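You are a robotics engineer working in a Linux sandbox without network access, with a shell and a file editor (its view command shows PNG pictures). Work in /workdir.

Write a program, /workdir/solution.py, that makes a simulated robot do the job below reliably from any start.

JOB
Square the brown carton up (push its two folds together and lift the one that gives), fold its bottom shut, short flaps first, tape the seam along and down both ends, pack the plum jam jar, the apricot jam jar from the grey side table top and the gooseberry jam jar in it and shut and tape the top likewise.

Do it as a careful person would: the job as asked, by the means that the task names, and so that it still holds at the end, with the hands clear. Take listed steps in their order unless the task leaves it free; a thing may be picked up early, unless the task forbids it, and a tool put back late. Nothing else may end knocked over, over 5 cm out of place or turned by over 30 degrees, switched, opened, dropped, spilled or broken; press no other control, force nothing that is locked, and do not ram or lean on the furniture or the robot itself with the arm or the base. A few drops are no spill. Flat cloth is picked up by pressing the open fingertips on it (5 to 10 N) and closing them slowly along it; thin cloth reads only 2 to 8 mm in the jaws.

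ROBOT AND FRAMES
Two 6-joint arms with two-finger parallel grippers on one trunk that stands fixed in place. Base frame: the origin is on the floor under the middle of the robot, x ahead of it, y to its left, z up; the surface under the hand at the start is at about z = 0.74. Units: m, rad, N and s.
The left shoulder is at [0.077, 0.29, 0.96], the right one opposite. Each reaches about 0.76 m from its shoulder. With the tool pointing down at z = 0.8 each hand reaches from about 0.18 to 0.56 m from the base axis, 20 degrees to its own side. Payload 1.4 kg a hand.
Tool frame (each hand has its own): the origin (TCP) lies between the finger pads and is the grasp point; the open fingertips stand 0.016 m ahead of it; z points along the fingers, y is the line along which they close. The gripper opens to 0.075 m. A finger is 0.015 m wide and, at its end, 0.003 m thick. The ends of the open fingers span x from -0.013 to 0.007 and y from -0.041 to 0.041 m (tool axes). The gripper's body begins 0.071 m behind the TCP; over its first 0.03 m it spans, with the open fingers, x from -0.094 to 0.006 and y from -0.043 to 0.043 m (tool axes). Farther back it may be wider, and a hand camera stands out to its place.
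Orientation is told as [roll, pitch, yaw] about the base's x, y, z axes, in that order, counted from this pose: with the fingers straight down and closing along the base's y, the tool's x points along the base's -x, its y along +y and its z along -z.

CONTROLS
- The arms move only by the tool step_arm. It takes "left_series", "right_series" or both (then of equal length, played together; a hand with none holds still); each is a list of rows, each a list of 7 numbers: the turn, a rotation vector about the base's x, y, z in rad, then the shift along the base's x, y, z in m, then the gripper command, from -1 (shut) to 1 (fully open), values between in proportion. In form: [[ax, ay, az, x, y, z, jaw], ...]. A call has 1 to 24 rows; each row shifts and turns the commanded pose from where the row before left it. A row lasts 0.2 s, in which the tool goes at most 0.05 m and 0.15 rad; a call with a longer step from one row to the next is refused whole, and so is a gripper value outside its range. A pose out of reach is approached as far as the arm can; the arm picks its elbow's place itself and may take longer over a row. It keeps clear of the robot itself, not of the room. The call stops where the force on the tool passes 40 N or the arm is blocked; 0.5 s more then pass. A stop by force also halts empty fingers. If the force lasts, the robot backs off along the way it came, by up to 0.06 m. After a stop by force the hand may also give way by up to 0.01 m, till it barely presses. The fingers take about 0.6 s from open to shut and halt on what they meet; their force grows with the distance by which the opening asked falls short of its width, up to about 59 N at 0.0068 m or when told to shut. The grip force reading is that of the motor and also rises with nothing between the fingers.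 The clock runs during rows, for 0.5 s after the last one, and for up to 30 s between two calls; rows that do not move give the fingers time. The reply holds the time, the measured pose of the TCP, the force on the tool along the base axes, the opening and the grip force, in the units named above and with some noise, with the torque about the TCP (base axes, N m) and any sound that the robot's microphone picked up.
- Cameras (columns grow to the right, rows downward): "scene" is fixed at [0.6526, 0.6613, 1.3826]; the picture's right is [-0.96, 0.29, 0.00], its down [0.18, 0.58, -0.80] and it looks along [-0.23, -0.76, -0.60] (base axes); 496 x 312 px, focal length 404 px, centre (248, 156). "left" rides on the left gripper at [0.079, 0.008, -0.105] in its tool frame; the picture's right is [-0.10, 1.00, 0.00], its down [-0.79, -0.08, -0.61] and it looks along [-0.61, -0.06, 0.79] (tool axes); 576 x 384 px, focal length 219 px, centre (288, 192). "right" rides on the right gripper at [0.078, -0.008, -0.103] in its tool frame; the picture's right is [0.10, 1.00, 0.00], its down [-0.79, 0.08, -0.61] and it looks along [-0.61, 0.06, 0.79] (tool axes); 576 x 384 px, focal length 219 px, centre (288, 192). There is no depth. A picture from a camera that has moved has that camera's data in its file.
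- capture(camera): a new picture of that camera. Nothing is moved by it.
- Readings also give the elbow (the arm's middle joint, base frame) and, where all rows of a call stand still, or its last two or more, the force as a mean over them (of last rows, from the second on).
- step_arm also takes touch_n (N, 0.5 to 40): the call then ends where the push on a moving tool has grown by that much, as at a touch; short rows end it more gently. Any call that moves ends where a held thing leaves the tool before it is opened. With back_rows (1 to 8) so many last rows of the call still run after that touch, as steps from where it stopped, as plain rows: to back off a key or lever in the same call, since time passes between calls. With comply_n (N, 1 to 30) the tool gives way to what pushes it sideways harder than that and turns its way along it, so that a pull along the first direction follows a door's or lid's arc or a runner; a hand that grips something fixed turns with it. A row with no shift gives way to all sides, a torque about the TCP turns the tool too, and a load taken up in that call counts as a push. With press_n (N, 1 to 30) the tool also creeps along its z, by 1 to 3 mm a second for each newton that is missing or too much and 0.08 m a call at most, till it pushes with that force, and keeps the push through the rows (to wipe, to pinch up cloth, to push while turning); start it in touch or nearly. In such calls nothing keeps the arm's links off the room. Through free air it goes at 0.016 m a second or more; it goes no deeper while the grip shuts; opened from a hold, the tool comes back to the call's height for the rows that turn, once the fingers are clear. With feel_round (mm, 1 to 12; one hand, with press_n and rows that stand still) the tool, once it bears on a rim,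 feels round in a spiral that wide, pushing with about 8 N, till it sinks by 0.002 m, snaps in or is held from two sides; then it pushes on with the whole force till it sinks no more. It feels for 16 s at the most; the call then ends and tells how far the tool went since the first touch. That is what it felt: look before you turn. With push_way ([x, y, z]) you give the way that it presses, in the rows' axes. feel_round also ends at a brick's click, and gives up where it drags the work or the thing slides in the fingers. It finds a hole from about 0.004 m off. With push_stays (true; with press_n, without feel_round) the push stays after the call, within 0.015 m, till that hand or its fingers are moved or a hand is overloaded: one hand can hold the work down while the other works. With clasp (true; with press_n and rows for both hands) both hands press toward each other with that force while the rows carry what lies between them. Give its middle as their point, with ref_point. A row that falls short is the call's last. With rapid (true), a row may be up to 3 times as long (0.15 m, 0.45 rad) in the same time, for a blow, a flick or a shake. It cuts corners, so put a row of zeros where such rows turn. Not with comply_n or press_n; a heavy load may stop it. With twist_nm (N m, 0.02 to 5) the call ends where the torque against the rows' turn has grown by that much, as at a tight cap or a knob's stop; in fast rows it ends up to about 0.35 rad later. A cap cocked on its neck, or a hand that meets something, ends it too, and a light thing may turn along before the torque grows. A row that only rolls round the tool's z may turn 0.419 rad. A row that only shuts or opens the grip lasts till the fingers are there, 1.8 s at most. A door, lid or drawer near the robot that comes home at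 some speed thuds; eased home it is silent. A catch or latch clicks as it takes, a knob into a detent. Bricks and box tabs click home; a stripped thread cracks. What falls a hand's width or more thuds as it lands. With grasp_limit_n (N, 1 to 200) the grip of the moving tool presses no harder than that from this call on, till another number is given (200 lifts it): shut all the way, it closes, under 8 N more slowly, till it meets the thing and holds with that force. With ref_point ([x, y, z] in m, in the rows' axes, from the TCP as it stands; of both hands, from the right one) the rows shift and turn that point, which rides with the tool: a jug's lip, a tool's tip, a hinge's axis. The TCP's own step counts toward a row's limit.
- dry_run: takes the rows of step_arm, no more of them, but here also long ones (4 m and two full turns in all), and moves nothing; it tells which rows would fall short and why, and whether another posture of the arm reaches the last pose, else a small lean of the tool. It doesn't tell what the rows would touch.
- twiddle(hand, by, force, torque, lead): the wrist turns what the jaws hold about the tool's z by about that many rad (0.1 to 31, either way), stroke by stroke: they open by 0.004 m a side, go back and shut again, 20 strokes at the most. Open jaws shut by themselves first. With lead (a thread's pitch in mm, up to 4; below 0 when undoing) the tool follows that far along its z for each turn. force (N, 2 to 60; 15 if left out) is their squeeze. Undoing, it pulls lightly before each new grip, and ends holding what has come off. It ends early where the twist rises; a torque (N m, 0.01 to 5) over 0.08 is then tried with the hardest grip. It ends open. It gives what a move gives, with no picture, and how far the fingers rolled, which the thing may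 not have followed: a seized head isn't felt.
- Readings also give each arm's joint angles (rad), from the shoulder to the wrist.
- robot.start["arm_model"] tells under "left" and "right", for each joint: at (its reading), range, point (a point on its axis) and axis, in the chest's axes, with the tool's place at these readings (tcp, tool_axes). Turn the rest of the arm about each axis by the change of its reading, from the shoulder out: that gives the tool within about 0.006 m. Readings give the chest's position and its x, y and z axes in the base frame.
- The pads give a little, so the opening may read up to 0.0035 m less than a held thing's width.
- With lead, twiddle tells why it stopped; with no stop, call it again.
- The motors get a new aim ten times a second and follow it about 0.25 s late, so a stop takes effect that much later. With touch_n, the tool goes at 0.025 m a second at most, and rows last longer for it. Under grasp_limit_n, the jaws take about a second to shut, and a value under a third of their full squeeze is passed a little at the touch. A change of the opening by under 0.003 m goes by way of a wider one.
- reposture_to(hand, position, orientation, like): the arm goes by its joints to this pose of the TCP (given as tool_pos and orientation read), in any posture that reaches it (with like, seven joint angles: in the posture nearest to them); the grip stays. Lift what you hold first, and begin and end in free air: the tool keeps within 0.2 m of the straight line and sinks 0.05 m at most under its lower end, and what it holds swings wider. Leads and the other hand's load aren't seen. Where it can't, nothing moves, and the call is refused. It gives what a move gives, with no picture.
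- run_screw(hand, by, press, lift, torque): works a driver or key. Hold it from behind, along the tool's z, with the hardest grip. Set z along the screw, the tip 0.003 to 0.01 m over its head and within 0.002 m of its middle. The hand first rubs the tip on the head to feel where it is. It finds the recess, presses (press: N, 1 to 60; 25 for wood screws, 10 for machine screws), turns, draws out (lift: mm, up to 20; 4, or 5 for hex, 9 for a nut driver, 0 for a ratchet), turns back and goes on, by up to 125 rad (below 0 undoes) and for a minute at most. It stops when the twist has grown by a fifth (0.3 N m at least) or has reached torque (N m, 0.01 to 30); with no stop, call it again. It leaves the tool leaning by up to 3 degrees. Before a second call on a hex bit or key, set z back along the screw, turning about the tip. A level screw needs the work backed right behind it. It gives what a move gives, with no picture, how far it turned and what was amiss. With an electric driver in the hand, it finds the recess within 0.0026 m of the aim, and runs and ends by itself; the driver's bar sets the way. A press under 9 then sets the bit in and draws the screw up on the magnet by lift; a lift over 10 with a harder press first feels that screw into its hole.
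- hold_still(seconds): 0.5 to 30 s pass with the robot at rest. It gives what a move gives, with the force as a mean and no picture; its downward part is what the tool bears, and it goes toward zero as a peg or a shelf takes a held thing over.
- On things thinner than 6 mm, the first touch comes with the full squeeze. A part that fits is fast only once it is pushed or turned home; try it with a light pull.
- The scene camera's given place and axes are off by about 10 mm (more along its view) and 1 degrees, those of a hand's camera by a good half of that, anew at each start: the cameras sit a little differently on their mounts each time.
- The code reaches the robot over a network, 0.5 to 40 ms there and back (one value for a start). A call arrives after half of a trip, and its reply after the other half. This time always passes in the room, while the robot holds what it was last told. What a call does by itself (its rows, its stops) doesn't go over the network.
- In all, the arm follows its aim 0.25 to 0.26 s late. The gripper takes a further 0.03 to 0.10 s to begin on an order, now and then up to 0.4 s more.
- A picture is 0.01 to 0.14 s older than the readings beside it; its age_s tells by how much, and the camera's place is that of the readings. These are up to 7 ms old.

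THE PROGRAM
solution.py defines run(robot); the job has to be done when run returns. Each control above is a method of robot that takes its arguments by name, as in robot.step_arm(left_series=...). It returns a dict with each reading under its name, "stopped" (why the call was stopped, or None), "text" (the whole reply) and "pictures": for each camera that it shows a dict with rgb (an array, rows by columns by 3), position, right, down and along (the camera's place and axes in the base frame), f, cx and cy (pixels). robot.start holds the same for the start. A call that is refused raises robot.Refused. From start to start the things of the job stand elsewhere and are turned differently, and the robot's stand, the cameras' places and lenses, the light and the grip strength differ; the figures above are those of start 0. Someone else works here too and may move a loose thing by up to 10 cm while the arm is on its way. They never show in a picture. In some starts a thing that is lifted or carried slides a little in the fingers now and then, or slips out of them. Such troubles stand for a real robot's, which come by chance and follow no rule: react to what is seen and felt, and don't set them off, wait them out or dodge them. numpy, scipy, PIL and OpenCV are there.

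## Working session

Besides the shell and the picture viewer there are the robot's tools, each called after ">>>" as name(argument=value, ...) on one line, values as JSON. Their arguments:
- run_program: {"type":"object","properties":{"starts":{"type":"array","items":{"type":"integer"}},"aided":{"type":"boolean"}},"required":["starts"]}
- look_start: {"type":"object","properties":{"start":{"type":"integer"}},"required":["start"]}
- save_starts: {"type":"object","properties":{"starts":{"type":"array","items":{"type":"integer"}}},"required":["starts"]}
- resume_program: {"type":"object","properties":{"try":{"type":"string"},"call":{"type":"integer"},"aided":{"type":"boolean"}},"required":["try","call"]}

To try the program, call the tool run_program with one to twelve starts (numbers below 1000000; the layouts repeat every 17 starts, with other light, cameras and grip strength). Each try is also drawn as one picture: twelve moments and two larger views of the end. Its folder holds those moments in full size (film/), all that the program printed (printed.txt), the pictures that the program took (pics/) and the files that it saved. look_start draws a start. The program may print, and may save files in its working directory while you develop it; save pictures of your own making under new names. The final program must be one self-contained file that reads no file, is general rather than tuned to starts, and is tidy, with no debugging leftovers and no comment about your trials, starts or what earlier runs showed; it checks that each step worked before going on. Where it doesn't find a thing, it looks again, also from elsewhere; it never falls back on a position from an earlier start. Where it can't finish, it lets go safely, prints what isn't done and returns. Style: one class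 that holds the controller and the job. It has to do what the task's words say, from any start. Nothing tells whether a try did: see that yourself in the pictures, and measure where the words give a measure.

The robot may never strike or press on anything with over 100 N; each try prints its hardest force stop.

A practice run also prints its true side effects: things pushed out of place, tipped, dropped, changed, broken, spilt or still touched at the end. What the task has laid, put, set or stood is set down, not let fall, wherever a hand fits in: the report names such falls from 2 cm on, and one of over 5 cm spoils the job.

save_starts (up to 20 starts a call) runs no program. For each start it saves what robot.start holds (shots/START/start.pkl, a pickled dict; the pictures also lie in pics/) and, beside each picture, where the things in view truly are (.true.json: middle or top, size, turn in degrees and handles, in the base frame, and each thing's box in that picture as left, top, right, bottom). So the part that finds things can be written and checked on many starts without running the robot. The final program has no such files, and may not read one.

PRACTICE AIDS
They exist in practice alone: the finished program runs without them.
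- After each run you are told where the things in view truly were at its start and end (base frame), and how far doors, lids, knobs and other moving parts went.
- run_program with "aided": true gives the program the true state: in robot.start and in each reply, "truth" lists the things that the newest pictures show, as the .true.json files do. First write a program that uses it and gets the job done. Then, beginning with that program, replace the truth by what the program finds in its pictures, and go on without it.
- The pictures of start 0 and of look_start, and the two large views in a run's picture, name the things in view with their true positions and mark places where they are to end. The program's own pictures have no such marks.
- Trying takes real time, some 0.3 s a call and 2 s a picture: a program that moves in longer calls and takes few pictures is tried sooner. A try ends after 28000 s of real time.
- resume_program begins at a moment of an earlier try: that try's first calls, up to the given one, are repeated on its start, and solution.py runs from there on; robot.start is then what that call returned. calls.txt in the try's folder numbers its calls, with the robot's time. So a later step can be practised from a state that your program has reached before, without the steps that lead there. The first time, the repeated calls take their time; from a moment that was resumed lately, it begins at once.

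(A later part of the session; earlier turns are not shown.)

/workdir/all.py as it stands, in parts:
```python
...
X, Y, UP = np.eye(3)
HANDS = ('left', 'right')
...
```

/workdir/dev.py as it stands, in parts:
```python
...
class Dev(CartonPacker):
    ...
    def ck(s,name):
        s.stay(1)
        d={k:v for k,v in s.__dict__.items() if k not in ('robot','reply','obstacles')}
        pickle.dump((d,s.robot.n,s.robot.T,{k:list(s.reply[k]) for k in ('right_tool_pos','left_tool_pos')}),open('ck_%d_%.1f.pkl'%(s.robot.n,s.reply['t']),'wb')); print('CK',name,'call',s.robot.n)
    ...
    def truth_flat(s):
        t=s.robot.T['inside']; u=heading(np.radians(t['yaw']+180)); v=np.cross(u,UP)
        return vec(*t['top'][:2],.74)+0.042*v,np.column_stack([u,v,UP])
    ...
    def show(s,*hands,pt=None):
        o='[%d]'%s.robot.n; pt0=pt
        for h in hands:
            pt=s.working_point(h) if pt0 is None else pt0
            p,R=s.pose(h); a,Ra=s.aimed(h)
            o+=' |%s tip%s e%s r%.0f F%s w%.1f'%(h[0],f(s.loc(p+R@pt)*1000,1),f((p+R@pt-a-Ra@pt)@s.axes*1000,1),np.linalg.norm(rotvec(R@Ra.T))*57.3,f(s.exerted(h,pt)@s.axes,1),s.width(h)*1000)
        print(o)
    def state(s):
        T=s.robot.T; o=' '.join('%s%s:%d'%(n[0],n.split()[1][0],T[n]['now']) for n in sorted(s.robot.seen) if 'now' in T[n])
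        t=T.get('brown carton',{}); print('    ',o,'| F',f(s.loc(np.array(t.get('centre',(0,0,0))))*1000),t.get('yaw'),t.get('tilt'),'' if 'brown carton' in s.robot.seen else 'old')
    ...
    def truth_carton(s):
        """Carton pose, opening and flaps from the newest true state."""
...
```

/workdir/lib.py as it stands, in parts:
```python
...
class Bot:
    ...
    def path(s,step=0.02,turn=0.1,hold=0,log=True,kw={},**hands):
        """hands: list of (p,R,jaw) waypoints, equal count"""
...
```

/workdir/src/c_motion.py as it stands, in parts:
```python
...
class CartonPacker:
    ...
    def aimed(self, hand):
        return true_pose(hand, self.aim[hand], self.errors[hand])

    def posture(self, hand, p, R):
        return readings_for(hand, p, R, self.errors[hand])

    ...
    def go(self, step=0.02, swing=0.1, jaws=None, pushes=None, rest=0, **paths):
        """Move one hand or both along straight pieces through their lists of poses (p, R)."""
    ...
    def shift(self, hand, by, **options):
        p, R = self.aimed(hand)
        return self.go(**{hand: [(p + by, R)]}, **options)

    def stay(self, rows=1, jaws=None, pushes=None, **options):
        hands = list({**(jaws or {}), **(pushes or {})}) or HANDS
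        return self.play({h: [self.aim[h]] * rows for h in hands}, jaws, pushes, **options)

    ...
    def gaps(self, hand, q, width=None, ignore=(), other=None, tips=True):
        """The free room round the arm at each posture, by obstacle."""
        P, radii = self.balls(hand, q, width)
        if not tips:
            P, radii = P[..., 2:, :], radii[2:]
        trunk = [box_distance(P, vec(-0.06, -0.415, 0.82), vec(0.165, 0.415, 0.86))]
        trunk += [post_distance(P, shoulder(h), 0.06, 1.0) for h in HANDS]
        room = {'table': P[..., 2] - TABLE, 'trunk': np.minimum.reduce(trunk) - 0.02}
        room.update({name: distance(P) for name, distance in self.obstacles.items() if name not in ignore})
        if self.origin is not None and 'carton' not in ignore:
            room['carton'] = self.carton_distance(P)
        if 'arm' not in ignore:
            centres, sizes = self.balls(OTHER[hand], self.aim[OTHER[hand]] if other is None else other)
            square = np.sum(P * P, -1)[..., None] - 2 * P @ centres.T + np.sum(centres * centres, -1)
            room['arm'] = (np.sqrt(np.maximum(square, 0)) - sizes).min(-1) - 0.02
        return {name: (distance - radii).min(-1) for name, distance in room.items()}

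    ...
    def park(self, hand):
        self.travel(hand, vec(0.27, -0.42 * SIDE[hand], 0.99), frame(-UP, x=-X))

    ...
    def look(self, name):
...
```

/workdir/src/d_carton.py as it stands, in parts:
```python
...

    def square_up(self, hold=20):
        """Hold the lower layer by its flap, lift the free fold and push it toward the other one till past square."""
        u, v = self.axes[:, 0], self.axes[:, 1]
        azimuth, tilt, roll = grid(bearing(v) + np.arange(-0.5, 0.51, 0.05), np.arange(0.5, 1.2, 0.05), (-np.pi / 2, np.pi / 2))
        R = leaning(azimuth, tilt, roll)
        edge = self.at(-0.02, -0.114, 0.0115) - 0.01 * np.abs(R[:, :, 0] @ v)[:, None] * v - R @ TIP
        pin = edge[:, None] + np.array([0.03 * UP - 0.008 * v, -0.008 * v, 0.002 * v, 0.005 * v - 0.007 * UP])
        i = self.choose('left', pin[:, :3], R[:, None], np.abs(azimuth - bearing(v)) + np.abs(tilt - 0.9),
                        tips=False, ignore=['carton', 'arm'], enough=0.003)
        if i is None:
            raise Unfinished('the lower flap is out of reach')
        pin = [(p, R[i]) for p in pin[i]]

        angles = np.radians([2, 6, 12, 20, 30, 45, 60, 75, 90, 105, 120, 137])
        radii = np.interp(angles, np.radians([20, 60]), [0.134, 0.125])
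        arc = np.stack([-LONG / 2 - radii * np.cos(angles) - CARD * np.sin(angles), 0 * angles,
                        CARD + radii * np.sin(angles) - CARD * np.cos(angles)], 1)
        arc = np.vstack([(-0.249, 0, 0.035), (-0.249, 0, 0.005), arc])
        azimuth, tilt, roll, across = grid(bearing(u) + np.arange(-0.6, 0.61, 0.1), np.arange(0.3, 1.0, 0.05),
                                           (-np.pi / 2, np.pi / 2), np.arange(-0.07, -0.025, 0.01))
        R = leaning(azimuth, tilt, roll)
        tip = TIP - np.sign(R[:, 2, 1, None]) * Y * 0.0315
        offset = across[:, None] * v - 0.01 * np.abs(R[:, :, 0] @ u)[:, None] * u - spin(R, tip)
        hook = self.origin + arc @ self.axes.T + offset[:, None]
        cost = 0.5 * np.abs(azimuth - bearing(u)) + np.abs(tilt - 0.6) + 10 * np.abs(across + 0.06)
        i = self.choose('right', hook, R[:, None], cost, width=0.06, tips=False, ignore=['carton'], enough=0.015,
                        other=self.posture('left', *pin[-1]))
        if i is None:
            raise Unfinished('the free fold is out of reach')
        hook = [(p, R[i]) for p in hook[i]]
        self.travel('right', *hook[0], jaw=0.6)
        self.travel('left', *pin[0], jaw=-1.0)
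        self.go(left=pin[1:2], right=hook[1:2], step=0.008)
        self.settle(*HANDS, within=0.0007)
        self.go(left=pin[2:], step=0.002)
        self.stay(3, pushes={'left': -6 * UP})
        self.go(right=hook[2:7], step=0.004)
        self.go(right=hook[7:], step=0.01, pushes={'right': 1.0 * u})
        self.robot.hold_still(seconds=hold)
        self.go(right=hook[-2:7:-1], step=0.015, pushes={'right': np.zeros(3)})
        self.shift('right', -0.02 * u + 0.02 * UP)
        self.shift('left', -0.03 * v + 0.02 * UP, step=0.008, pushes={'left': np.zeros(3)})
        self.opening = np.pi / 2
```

View /workdir/v/m.png

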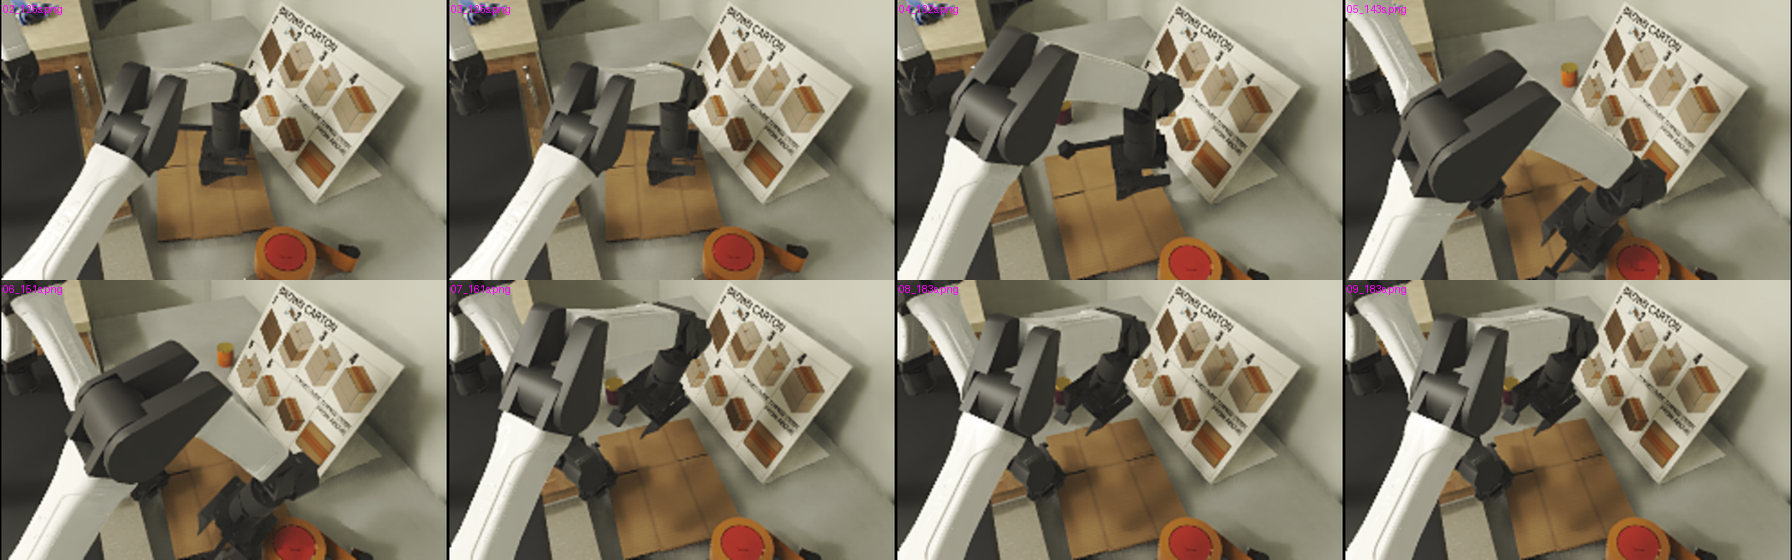

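```bash
cd /workdir; python3 - <<'EOF'
s=open('/workdir/src/d_carton.py').read()
s=s.replace("def square_up(self, hold=20):","def square_up(self, slide=0.0, hold=20):")
s=s.replace("        arc = np.vstack([(-0.249, 0, 0.035), (-0.249, 0, 0.005), arc])\n","""        slides = -slide * np.interp(angles, np.radians([45, 105]), [0, 1])
        arc = np.vstack([(-0.249, 0, 0.035), (-0.249, 0, 0.003), (-0.238, 0, 0.003), (arc + slides[:, None] * X)[1:]])
""").replace("[0.134, 0.125]","[0.138, 0.125]")
s=s.replace("other=self.posture('left', *pin[-1]))","other=self.posture('left', pin[-1][0] + np.r_[0, 0, slides][:, None] * u, pin[-1][1])[:, None])")
a=s.index("        self.stay(3, pushes={'left': -6 * UP})")
s=s[:a]+"""        self.stay(3, pushes={'left': -6 * UP}); self.show(*HANDS)
        self.go(right=hook[2:3], step=0.003)
        self.stay(3, pushes={'right': 3 * u}); self.show(*HANDS)
        self.go(right=hook[3:5], step=0.004); self.show(*HANDS)
        self.go(right=hook[5:8], step=0.006, pushes={'right': 1.5 * u}); self.show(*HANDS); self.look('scene'); self.state()
        if slide:
            self.stay(1, pushes={'left': -6 * UP - 3.5 * u})
        self.go(right=hook[8:12], left=[(pin[-1][0] + by * u, pin[-1][1]) for by in slides[6:10]], step=0.008)
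        self.go(right=hook[12:], left=[self.aimed('left')] * 2, step=0.01, pushes={'left': -6 * UP - u}); self.show(*HANDS); self.look('scene'); self.state()
        self.robot.hold_still(seconds=hold)
        self.go(right=hook[-2:9:-1], step=0.015, pushes={'right': np.zeros(3)})
        self.shift('right', -0.03 * u + 0.02 * UP)
        self.shift('left', -0.03 * v + 0.02 * UP, step=0.008, pushes={'left': np.zeros(3)})
        self.origin, self.opening = self.origin - slide * u, np.pi / 2
"""
open('/workdir/src/d_carton.py','w').write(s)
s=open('/workdir/src/c_motion.py').read()
s=s.replace("square = np.sum(P * P, -1)[..., None] - 2 * P @ centres.T + np.sum(centres * centres, -1)","square = np.sum(P * P, -1)[..., None] - 2 * P @ np.swapaxes(centres, -1, -2) + np.sum(centres ** 2, -1)[..., None, :]")
open('/workdir/src/c_motion.py','w').write(s)
s=open('/workdir/src/d_carton.py').read()
s=s.replace("pin[-1][1])[:, None])","pin[-1][1]))")
open('/workdir/src/d_carton.py','w').write(s)
EOF
cat > solution.py <<'EOF'
import sys; sys.path.insert(0,'/workdir')
from dev import *
def run(robot):
    s=Dev(robot); o,a=s.truth_flat(); s.gauge=(s.axes@a.T,s.origin-s.axes@a.T@o); u,v=s.axes[:,0],s.axes[:,1]
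    s.square_up(slide=0.07); s.look('scene'); s.truth_carton(); s.park('left'); s.ck('squared')
EOF
```

```text
(no output)
```

>>> resume_program(try="024_start2", call=57, aided=true)

```text
start 2: the program ran to its end; ended at 180 s after 26 calls; force stops 0; side effects: none; picture: runs/032_start2/film.png
truly, at the start (base frame, m): plum jam jar middle [0.383, 0.275, 0.771], turned 109.0 degrees; brown carton inside top [0.395, 0.121, 0.813], turned -103.0 degrees; apricot jam jar middle [0.593, 0.385, 0.771], turned 123.0 degrees; gooseberry jam jar middle [0.34, 0.402, 0.771], turned 23.0 degrees; brown carton back bottom flap middle [0.323, -0.006, 0.751], turned to 0.0 degrees (shut 90.0, open 0.0); brown carton right bottom flap middle [0.32, -0.036, 0.744], turned to -0.0 degrees (shut 90.0, open 0.0); brown carton back wall middle [0.404, -0.025, 0.751], turned to 178.0 degrees (shut 90.0, open 0.0); brown carton right wall middle [0.398, -0.055, 0.744], turned to 2.0 degrees (shut 90.0, open 0.0); brown carton front bottom flap middle [0.355, 0.13, 0.742], turned to 0.0 degrees (shut 90.0, open 0.0); brown carton left bottom flap middle [0.365, 0.158, 0.748], turned to 0.0 degrees (shut 90.0, open 0.0); brown carton back top flap middle [0.486, -0.044, 0.751], turned to 0.0 degrees (shut 90.0, open 0.0); brown carton right top flap middle [0.475, -0.073, 0.744], turned to -0.0 degrees (shut 90.0, open 0.0); brown carton left wall middle [0.443, 0.14, 0.748], turned to 2.0 degrees (shut 90.0, open 0.0); brown carton front top flap middle [0.518, 0.092, 0.742], turned to 0.0 degrees (shut 90.0, open 0.0); brown carton left top flap middle [0.521, 0.122, 0.748], turned to 0.0 degrees (shut 90.0, open 0.0); red tape gun middle [0.439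, -0.239, 0.769], turned 8.0 degrees
truly, at the end (base frame, m): plum jam jar middle [0.383, 0.275, 0.771], turned 109.0 degrees; brown carton inside top [0.388, 0.072, 0.814], turned -95.0 degrees; apricot jam jar middle [0.593, 0.385, 0.771], turned 123.0 degrees; gooseberry jam jar middle [0.34, 0.402, 0.771], turned 23.0 degrees; brown carton back bottom flap middle [0.334, -0.064, 0.751], turned to 0.0 degrees (shut 90.0, open 0.0); brown carton right bottom flap middle [0.336, -0.095, 0.744], turned to -0.0 degrees (shut 90.0, open 0.0); brown carton back wall middle [0.418, -0.071, 0.751], turned to 178.0 degrees (shut 90.0, open 0.0); brown carton right wall middle [0.415, -0.101, 0.744], turned to 2.0 degrees (shut 90.0, open 0.0); brown carton front bottom flap middle [0.346, 0.075, 0.742], turned to -0.1 degrees (shut 90.0, open 0.0); brown carton left bottom flap middle [0.352, 0.105, 0.748], turned to 0.3 degrees (shut 90.0, open 0.0); brown carton back top flap middle [0.501, -0.078, 0.75], turned to 0.0 degrees (shut 90.0, open 0.0); brown carton left wall middle [0.432, 0.098, 0.748], turned to 2.0 degrees (shut 90.0, open 0.0); brown carton front top flap middle [0.513, 0.061, 0.742], turned to 0.1 degrees (shut 90.0, open 0.0); red tape gun middle [0.439, -0.242, 0.769], turned 7.0 degrees; brown carton left top flap middle [0.512, 0.092, 0.748], turned to 0.0 degrees (shut 90.0, open 0.0); dish cloth middle [0.07, 0.719, 0.915], its own corners [[0.038, 0.695, 0.901], [0.091, 0.643, 0.903], [0.173, 0.76, 0.901], [-0.041, 0.786, 0.901]], 39% lying open
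truly, parts that move: brown carton back bottom flap turns from 90 (shut) to 0 (open) degrees: 0 at the start, 0 to 0 on the way, 0 at the end; brown carton right bottom flap turns from 90 (shut) to 0 (open) degrees: -0 at the start, -0 to -0 on the way, -0 at the end; brown carton back wall turns from 90 (shut) to 0 (open) degrees: 178 at the start, 177.9 to 178 on the way, 178 at the end; brown carton right wall turns from 90 (shut) to 0 (open) degrees: 2 at the start, 2 to 2.1 on the way, 2 at the end; brown carton front bottom flap turns from 90 (shut) to 0 (open) degrees: 0 at the start, -0.1 to 0 on the way, -0.1 at the end; brown carton left bottom flap turns from 90 (shut) to 0 (open) degrees: 0 at the start, 0 to 0.4 on the way, 0.3 at the end; brown carton back top flap turns from 90 (shut) to 0 (open) degrees: 0 at the start, 0 to 0 on the way, 0 at the end; brown carton right top flap turns from 90 (shut) to 0 (open) degrees: -0 at the start, -0 to -0 on the way, -0 at the end
[66] |l tip(-21.2,-110.5,6.2) e(-1.2,-1.5,1.8) r0 F(0.7,4.0,-11.6) w0.0 |r tip(-228.2,-71.0,21.7) e(0.8,-0.9,1.0) r0 F(-1.0,0.2,1.2) w60.1
[68] |l tip(-20.8,-110.5,6.2) e(-0.9,-1.4,1.7) r1 F(0.7,4.0,-11.7) w0.0 |r tip(-214.0,-68.7,22.5) e(4.0,1.4,1.7) r1 F(1.6,0.2,1.2) w60.2
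[69] |l tip(-20.8,-110.4,6.3) e(-0.8,-1.3,1.8) r1 F(0.7,4.0,-11.7) w0.0 |r tip(-207.7,-66.8,50.3) e(8.1,3.4,3.7) r2 F(0.5,0.1,1.3) w60.1
[70] |l tip(-20.8,-110.4,6.3) e(-0.8,-1.3,1.8) r1 F(0.7,4.0,-11.7) w0.0 |r tip(-167.9,-68.7,113.7) e(6.8,1.5,2.9) r2 F(-0.6,0.2,0.5) w60.1
     bb:0 bt:0 bw:178 fb:0 ft:0 lb:0 lt:0 lw:2 rb:0 rt:0 rw:2 | F (9,2,2) -103.0 0 old
[74] |l tip(-84.5,-107.6,6.6) e(5.4,1.5,2.1) r2 F(-1.9,1.8,-9.9) w0.0 |r tip(-54.4,-69.3,114.4) e(6.9,0.9,4.4) r2 F(0.1,0.1,0.0) w60.1
     bb:0 bt:0 bw:178 fb:0 ft:0 lb:0 lt:0 lw:2 rb:0 rt:0 rw:2 | F (9,2,2) -103.0 0 old
     truth 11 res 1.3 moved (10,25,0) (0.0,0.1,8.2) open 2.0 
CK squared call 83
```

```bash
cd /workdir; ls; wc -l src/*.py dev.py solution.py; cat src/a_geometry.py src/b_things.py
```

```text
__pycache__
all.py
an1.py
an2.py
an3.py
an4.py
an5.py
body.py
dev.py
lay.py
lib.py
model.py
mont.py
pics
rd.py
runs
shots
solution.py
src
start0
t1.py
tips.py
v
viz.py
  185 src/a_geometry.py
  125 src/b_things.py
  395 src/c_motion.py
   56 src/d_carton.py
   95 dev.py
    5 solution.py
  861 total
import cv2
import numpy as np
from scipy.ndimage import map_coordinates
from scipy.optimize import least_squares
from scipy.spatial.transform import Rotation

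TABLE = 0.74
X, Y, UP = np.eye(3)
HANDS = ('left', 'right')
SIDE = {'left': -1.0, 'right': 1.0}
OTHER = {'left': 'right', 'right': 'left'}


def vec(*values):
    return np.array(values, float)


def unit(v):
    v = np.asarray(v, float)
    return v / (np.linalg.norm(v, axis=-1, keepdims=True) + 1e-12)


def turn(rotvec):
    return Rotation.from_rotvec(rotvec).as_matrix()


def rotvec(R):
    return Rotation.from_matrix(R).as_rotvec()


def heading(angle):
    return vec(np.cos(angle), np.sin(angle), 0)


def bearing(v):
    return np.arctan2(v[..., 1], v[..., 0])


def spin(R, v):
    """Apply one or many rotations to one or many vectors."""
    return np.einsum('...ij,...j->...i', R, v)


def frame(z, x=None, y=None):
    """Axes with the given z and with x or y as near as can be to the given one."""
    z = unit(z)
    if x is None:
        x = np.cross(y, z)
    x = unit(x - z * np.sum(x * z, -1, keepdims=True))
    return np.stack([x, np.cross(z, x), z], -1)


def leaning(azimuth, tilt, roll):
    """Tool axes for fingers that lean by tilt from straight down toward azimuth."""
    azimuth, tilt, roll = (a[..., None] for a in np.broadcast_arrays(azimuth, tilt, roll))
    e = np.cos(azimuth) * X + np.sin(azimuth) * Y
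    z, x = e * np.sin(tilt) - UP * np.cos(tilt), -e * np.cos(tilt) - UP * np.sin(tilt)
    return frame(z, x=x * np.cos(roll) + np.cross(z, x) * np.sin(roll))


def grid(*axes):
    return [a.ravel() for a in np.meshgrid(*axes, indexing='ij')]


# ---------------------------------------------------------------- the arms

UPPER, FORE, BEND, KNUCKLE = 0.264, 0.25224, 0.24017, 0.0739
WRIST_TO_TCP = vec(0.044, 0, 0.1663)
LIMITS = np.array([[-2.583, 3.019], [-1.536, 2.059], [0.035, 3.054],
                   [-1.536, 1.536], [0.035, 3.107], [-2.059, 2.059]])
STIFFNESS = vec(80, 80, 80, 10, 10, 10)
FRICTION = vec(0.003, 0.006, 0.004, 0.005, 0.004, 0.004)
TIP = vec(-0.003, 0, 0.016)


def shoulder(hand):
    return vec(0.06, -0.3 * SIDE[hand], 0.96)


def chain(hand, q):
    """TCP, tool axes, a point on each joint's axis and the axes, for any number of postures."""
    side = SIDE[hand]
    a = [q[..., i, None] for i in range(6)]
    out = np.cos(side * a[0]) * X + np.sin(side * a[0]) * Y
    across = np.cos(side * a[0]) * Y - np.sin(side * a[0]) * X
    fore, pitch = a[1] + a[2] - BEND, a[1] + a[2] + a[3] - np.pi / 2
    ahead = np.cos(pitch) * out - np.sin(pitch) * UP
    under = -np.sin(pitch) * out - np.cos(pitch) * UP
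    root = shoulder(hand) + 0.02 * out
    elbow = root + UPPER * (np.sin(a[1]) * out + np.cos(a[1]) * UP)
    knuckle = elbow + FORE * (np.sin(fore) * out + np.cos(fore) * UP)
    wrist = knuckle + KNUCKLE * ahead
    z = np.sin(a[4]) * ahead + side * np.cos(a[4]) * across
    beside = np.sin(a[4]) * across - side * np.cos(a[4]) * ahead
    c, s = np.cos(side * a[5]), np.sin(side * a[5])
    R = np.stack([c * under + s * beside, c * beside - s * under, z], -1)
    points = np.stack([root - 0.02 * out, root, elbow, knuckle, wrist, wrist], -2)
    axes = np.stack([side * UP + 0 * out, across, across, across, side * under, side * z], -2)
    return wrist + R @ WRIST_TO_TCP, R, points, axes


def solve_arm(hand, p, R):
    """Joint angles for any number of tool poses; an elbow bent too little marks one out of reach."""
    side = SIDE[hand]
    w = p - R @ WRIST_TO_TCP - shoulder(hand)
    yaw = np.arctan2(w[..., 1], w[..., 0])
    c, s = np.cos(yaw)[..., None], np.sin(yaw)[..., None]
    out, across = c * X + s * Y, c * Y - s * X
    x, z = R[..., 0], R[..., 2]
    pitch = np.arctan2(-z[..., 2] + 0 * yaw, np.sum(z * out, -1))
    under = -np.sin(pitch)[..., None] * out - np.cos(pitch)[..., None] * UP
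    roll = np.arctan2(np.sum(np.cross(under, x) * z, -1), np.sum(under * x, -1))
    r = np.hypot(w[..., 0], w[..., 1]) - 0.02 - KNUCKLE * np.cos(pitch)
    height = w[..., 2] + KNUCKLE * np.sin(pitch)
    bend = np.arccos(np.clip((r * r + height ** 2 - UPPER ** 2 - FORE ** 2) / (2 * UPPER * FORE), -1, 1))
    lean = np.arctan2(r, height) - np.arctan2(FORE * np.sin(bend), UPPER + FORE * np.cos(bend))
    swing = np.arccos(np.clip(side * np.sum(z * across, -1), -1, 1))
    return np.stack([side * yaw, lean, bend + BEND, pitch + np.pi / 2 - lean - bend - BEND, swing, side * roll], -1)


def joint_margin(q):
    """How far (rad) a posture is from the joints' ends and from a stretched elbow."""
    return np.minimum(np.minimum(q - LIMITS[:, 0], LIMITS[:, 1] - q).min(-1), q[..., 2] - BEND - 0.35)


def joint_torque(hand, q, force, point):
    """Torques with which the joints exert a force at a point given in tool axes."""
    p, R, points, axes = chain(hand, q)
    lever = (p + spin(R, point))[..., None, :] - points
    return np.sum(np.cross(axes, lever) * np.asarray(force)[..., None, :], -1)


def weight_torque(hand, q):
    """Torques with which the joints bear the arm's own weight."""
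    p, R, points, axes = chain(hand, q)
    middles = [(points[..., i, :] + points[..., i + 1, :]) / 2 for i in (1, 2, 3, 4)] + [p + R @ vec(-0.035, 0, -0.1)]
    torque = np.zeros(q.shape)
    for i, (mass, middle) in enumerate(zip((1.2, 0.9, 0.45, 0.4, 0.6), middles)):
        lever = middle[..., None, :] - points[..., :i + 2, :]
        torque[..., :i + 2] += 9.81 * mass * np.cross(axes[..., :i + 2, :], lever)[..., 2]
    return torque


# An arm's errors: joint zeros, camera shift and turn, give under weight, base shift and turn, focal length.
ERROR_MEAN = np.r_[np.zeros(12), 0.001, 0.0015, 0.009, 0.0, np.zeros(7)]
ERROR_SPREAD = np.r_[[0.04] * 6, [0.007] * 3, [0.01] * 3, 0.001, 0.002, 0.006, 0.015, [0.005] * 3, [0.01] * 3, 0.01]


def true_pose(hand, q, errors):
    """Where the tool truly is when the joints read q."""
    p, R = chain(hand, q + errors[:6] - np.r_[0, errors[12:16], 0] * weight_torque(hand, q))[:2]
    base = turn(errors[19:22])
    return shoulder(hand) + errors[16:19] + (p - shoulder(hand)) @ base.T, base @ R


def readings_for(hand, p, R, errors):
    """What the joints read when the tool truly is at p, R."""
    base = turn(errors[19:22])
    q = solve_arm(hand, shoulder(hand) + (p - shoulder(hand) - errors[16:19]) @ base, base.T @ R) - errors[:6]
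    return q + np.r_[0, errors[12:16], 0] * weight_torque(hand, q)


def hand_balls(hand, width):
    """Balls (x, y, z, radius in tool axes) that fill the hand, all but its fingertips."""
    balls = []
    for s in (-1, 1):
        for x, z, r in ((-0.001, -0.02, 0.005), (-0.018, -0.02, 0.005), (-0.002, -0.04, 0.007), (-0.004, -0.06, 0.01),
                        (-0.033, -0.048, 0.009), (-0.058, -0.064, 0.009), (-0.082, -0.07, 0.009)):
            balls.append((x, s * (width / 2 + r), z, r))
        for x in (-0.005, -0.044, -0.083):
            balls.append((x, s * max(0.034, width / 2 + 0.012), -0.086, 0.013))
    balls += [(x, 0, -0.086, 0.014) for x in (-0.005, -0.083)]
    balls += [(-0.044, 0, z, 0.032) for z in (-0.105, -0.135, -0.166)]
    balls += [(0.079, -0.008 * SIDE[hand], -0.104, 0.02), (0.045, 0, -0.12, 0.01), (0.01, 0, -0.125, 0.01)]
    return np.array(balls)


def box_distance(P, low, high):
    d = np.maximum(low - P, P - high)
    return np.linalg.norm(np.maximum(d, 0), axis=-1) + np.minimum(d.max(-1), 0)


def post_distance(P, middle, radius, top):
    d = np.stack([np.linalg.norm(P[..., :2] - middle[:2], axis=-1) - radius, P[..., 2] - top], -1)
    return np.linalg.norm(np.maximum(d, 0), axis=-1) + np.minimum(d.max(-1), 0)


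# ---------------------------------------------------------------- the carton

LONG, SHORT, DEEP, CARD, FLAP = 0.2, 0.14, 0.096, 0.004, 0.07
FLAT = np.radians(2)


def carton_panels(opening, flaps=None):
    """Panels by name as (origin, axes, low, high), in the frame of the front wall's outer face:
    x along the wall, y toward the top flaps, z into the carton. Flaps are named by wall and end."""
    rise = SHORT * vec(-np.cos(opening), 0, np.sin(opening))
    corners = [vec(-LONG / 2, 0, CARD), vec(LONG / 2, 0, CARD)]
    corners += [corners[1] + rise, corners[0] + rise]
    panels = {}
    for i, wall in enumerate(('front', 'left', 'back', 'right')):
        a, b = corners[i], corners[(i + 1) % 4]
        along, half = unit(b - a), np.linalg.norm(b - a) / 2
        inward = vec(-along[2], 0, along[0])
        panels[wall] = ((a + b) / 2, np.column_stack([along, Y, inward]),
                        vec(-half, -DEEP / 2, -CARD), vec(half, DEEP / 2, 0))
        crease, inset = (DEEP / 2 - CARD, 0.004) if i % 2 else (DEEP / 2, 0.003)
        for end, s in (('bottom', -1), ('top', 1)):
            angle = (flaps or {}).get((wall, end), 0.0)
            out = s * Y * np.cos(angle) + inward * np.sin(angle)
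            face = inward * np.cos(angle) - s * Y * np.sin(angle)
            panels[wall, end] = ((a + b) / 2 + s * crease * Y - inward * CARD / 2, np.column_stack([along, out, face]),
                                 vec(inset - half, 0, -CARD / 2), vec(half - inset, FLAP, CARD / 2))
    return panels


def flat_marks():
    """Points on the rim and the slots of the flat carton's upper layer, with the outward direction at each."""
    def top(u):
        return 2 * CARD + min(LONG / 2 - u, SHORT) * FLAT
    edges = [((-0.24, -0.044), (-0.24, 0.044), -X, False), ((0.1, -0.042), (0.1, 0.042), X, False)]
    for s in (-1, 1):
        edges += [((-0.235, s * 0.118), (-0.045, s * 0.118), s * Y, False),
                  ((-0.237, s * 0.052), (-0.237, s * 0.116), -X, False),
                  ((0.096, s * 0.052), (0.096, s * 0.11), X, False),
                  ((-0.043, s * 0.052), (-0.043, s * 0.116), X, True),
                  ((-0.036, s * 0.052), (-0.036, s * 0.11), -X, True)]
    marks = [((u, v, top(u)), outward, slot) for a, b, outward, slot in edges
             for u, v in np.linspace(a, b, int(np.linalg.norm(np.subtract(a, b)) / 0.005))]
    return [np.array(column) for column in zip(*marks)]


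# ---------------------------------------------------------------- pictures

def project(view, P):
    d = (P - view['place']) @ view['axes']
    return d[..., :2] / np.maximum(d[..., 2:], 1e-3) * view['f'] + view['centre']


def rays(view, pixels):
    d = (np.asarray(pixels, float) - view['centre']) / view['f']
    return np.concatenate([d, np.ones(d.shape[:-1] + (1,))], -1) @ view['axes'].T


def onto_level(view, pixels, height):
    d = rays(view, pixels)
    return view['place'] + d * (height - view['place'][2]) / np.minimum(d[..., 2:], -1e-6)


def sample(image, pixels):
    return map_coordinates(image, [pixels[..., 1] - 0.5, pixels[..., 0] - 0.5], order=1, mode='nearest')


def in_sight(view, pixels, border=4):
    """Which pixels lie in the picture and are not covered by the camera's own hand."""
    u, v = pixels[..., 0], pixels[..., 1]
    rows, columns = view['rgb'].shape[:2]
    seen = (u > border) & (u < columns - border) & (v > border) & (v < rows - border)
    if view['name'] in HANDS:
        spread = np.abs(u - 288) - view['width'] * 750
        seen &= ~((v > 148) & (spread < np.minimum(12 + (v - 148) * 0.85, 115))
                  & ((spread > -14 - (v - 148) * 0.1) | (v > 240)))
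    return seen


def edge_normals(view, P, along, outward):
    """Pixels of points on edges, and the unit normals there that point the outward way."""
    pixels = project(view, P)
    normals = unit(project(view, P + 1e-3 * along) - pixels)[:, ::-1] * (-1, 1)
    return pixels, normals * np.sign(np.sum((project(view, P + 1e-3 * outward) - pixels) * normals, 1))[:, None]


def steepest_drop(image, pixels, normals, reach):
    """Where along each normal the image falls most within reach, and by how much."""
    steps = np.arange(-reach - 1.25, reach + 1.26, 0.25)
    profile = sample(image, pixels[:, None] + steps[:, None] * normals[:, None])
    drop = profile[:, :-8] - profile[:, 8:]
    i, k = np.arange(len(drop)), drop[:, 1:-1].argmax(1) + 1
    bend = np.maximum(2 * drop[i, k] - drop[i, k + 1] - drop[i, k - 1], 1e-6)
    shift = steps[k + 4] + np.clip(0.125 * (drop[i, k + 1] - drop[i, k - 1]) / bend, -0.2, 0.2)
    return pixels + shift[:, None] * normals, drop[i, k]


def softened(residuals, scale):
    """Residuals whose squares grow only slowly beyond scale, so that strays count little."""
    return np.sign(residuals) * np.sqrt(np.log1p((residuals / scale) ** 2))


def fingertip_pixels(views):
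    """The two open fingertips, from pictures in which only the background changes."""
    grey = np.percentile([v['rgb'][125:215, 190:386].astype(np.float32).mean(2) for v in views], 70, axis=0)
    grey = cv2.resize(grey, None, fx=8, fy=8, interpolation=cv2.INTER_CUBIC)
    tips = []
    for left in (0, 98):
        part = grey[:, left * 8:(left + 98) * 8]
        level = (np.percentile(part[-100:], 20) + np.median(part[:160])) / 2
        for _ in range(2):
            labels = cv2.connectedComponents((part < level).astype(np.uint8))[1]
            if not labels[-1].any():
                return None
            rows, columns = np.nonzero(labels == np.bincount(labels[-1][labels[-1] > 0]).argmax())
            row = rows.min()
            column = columns[rows < row + 16].mean()
            if row < 40 or not 30 < column < 750:
                return None
            c = int(column)
            level = (np.percentile(part[row + 30:row + 70, c - 20:c + 20], 10)
                     + np.median(part[row - 40:row - 16, c - 30:c + 30])) / 2
        tips.append((190 + left + (column + 0.5) / 8, 125 + row / 8))
    return np.array(tips)
```

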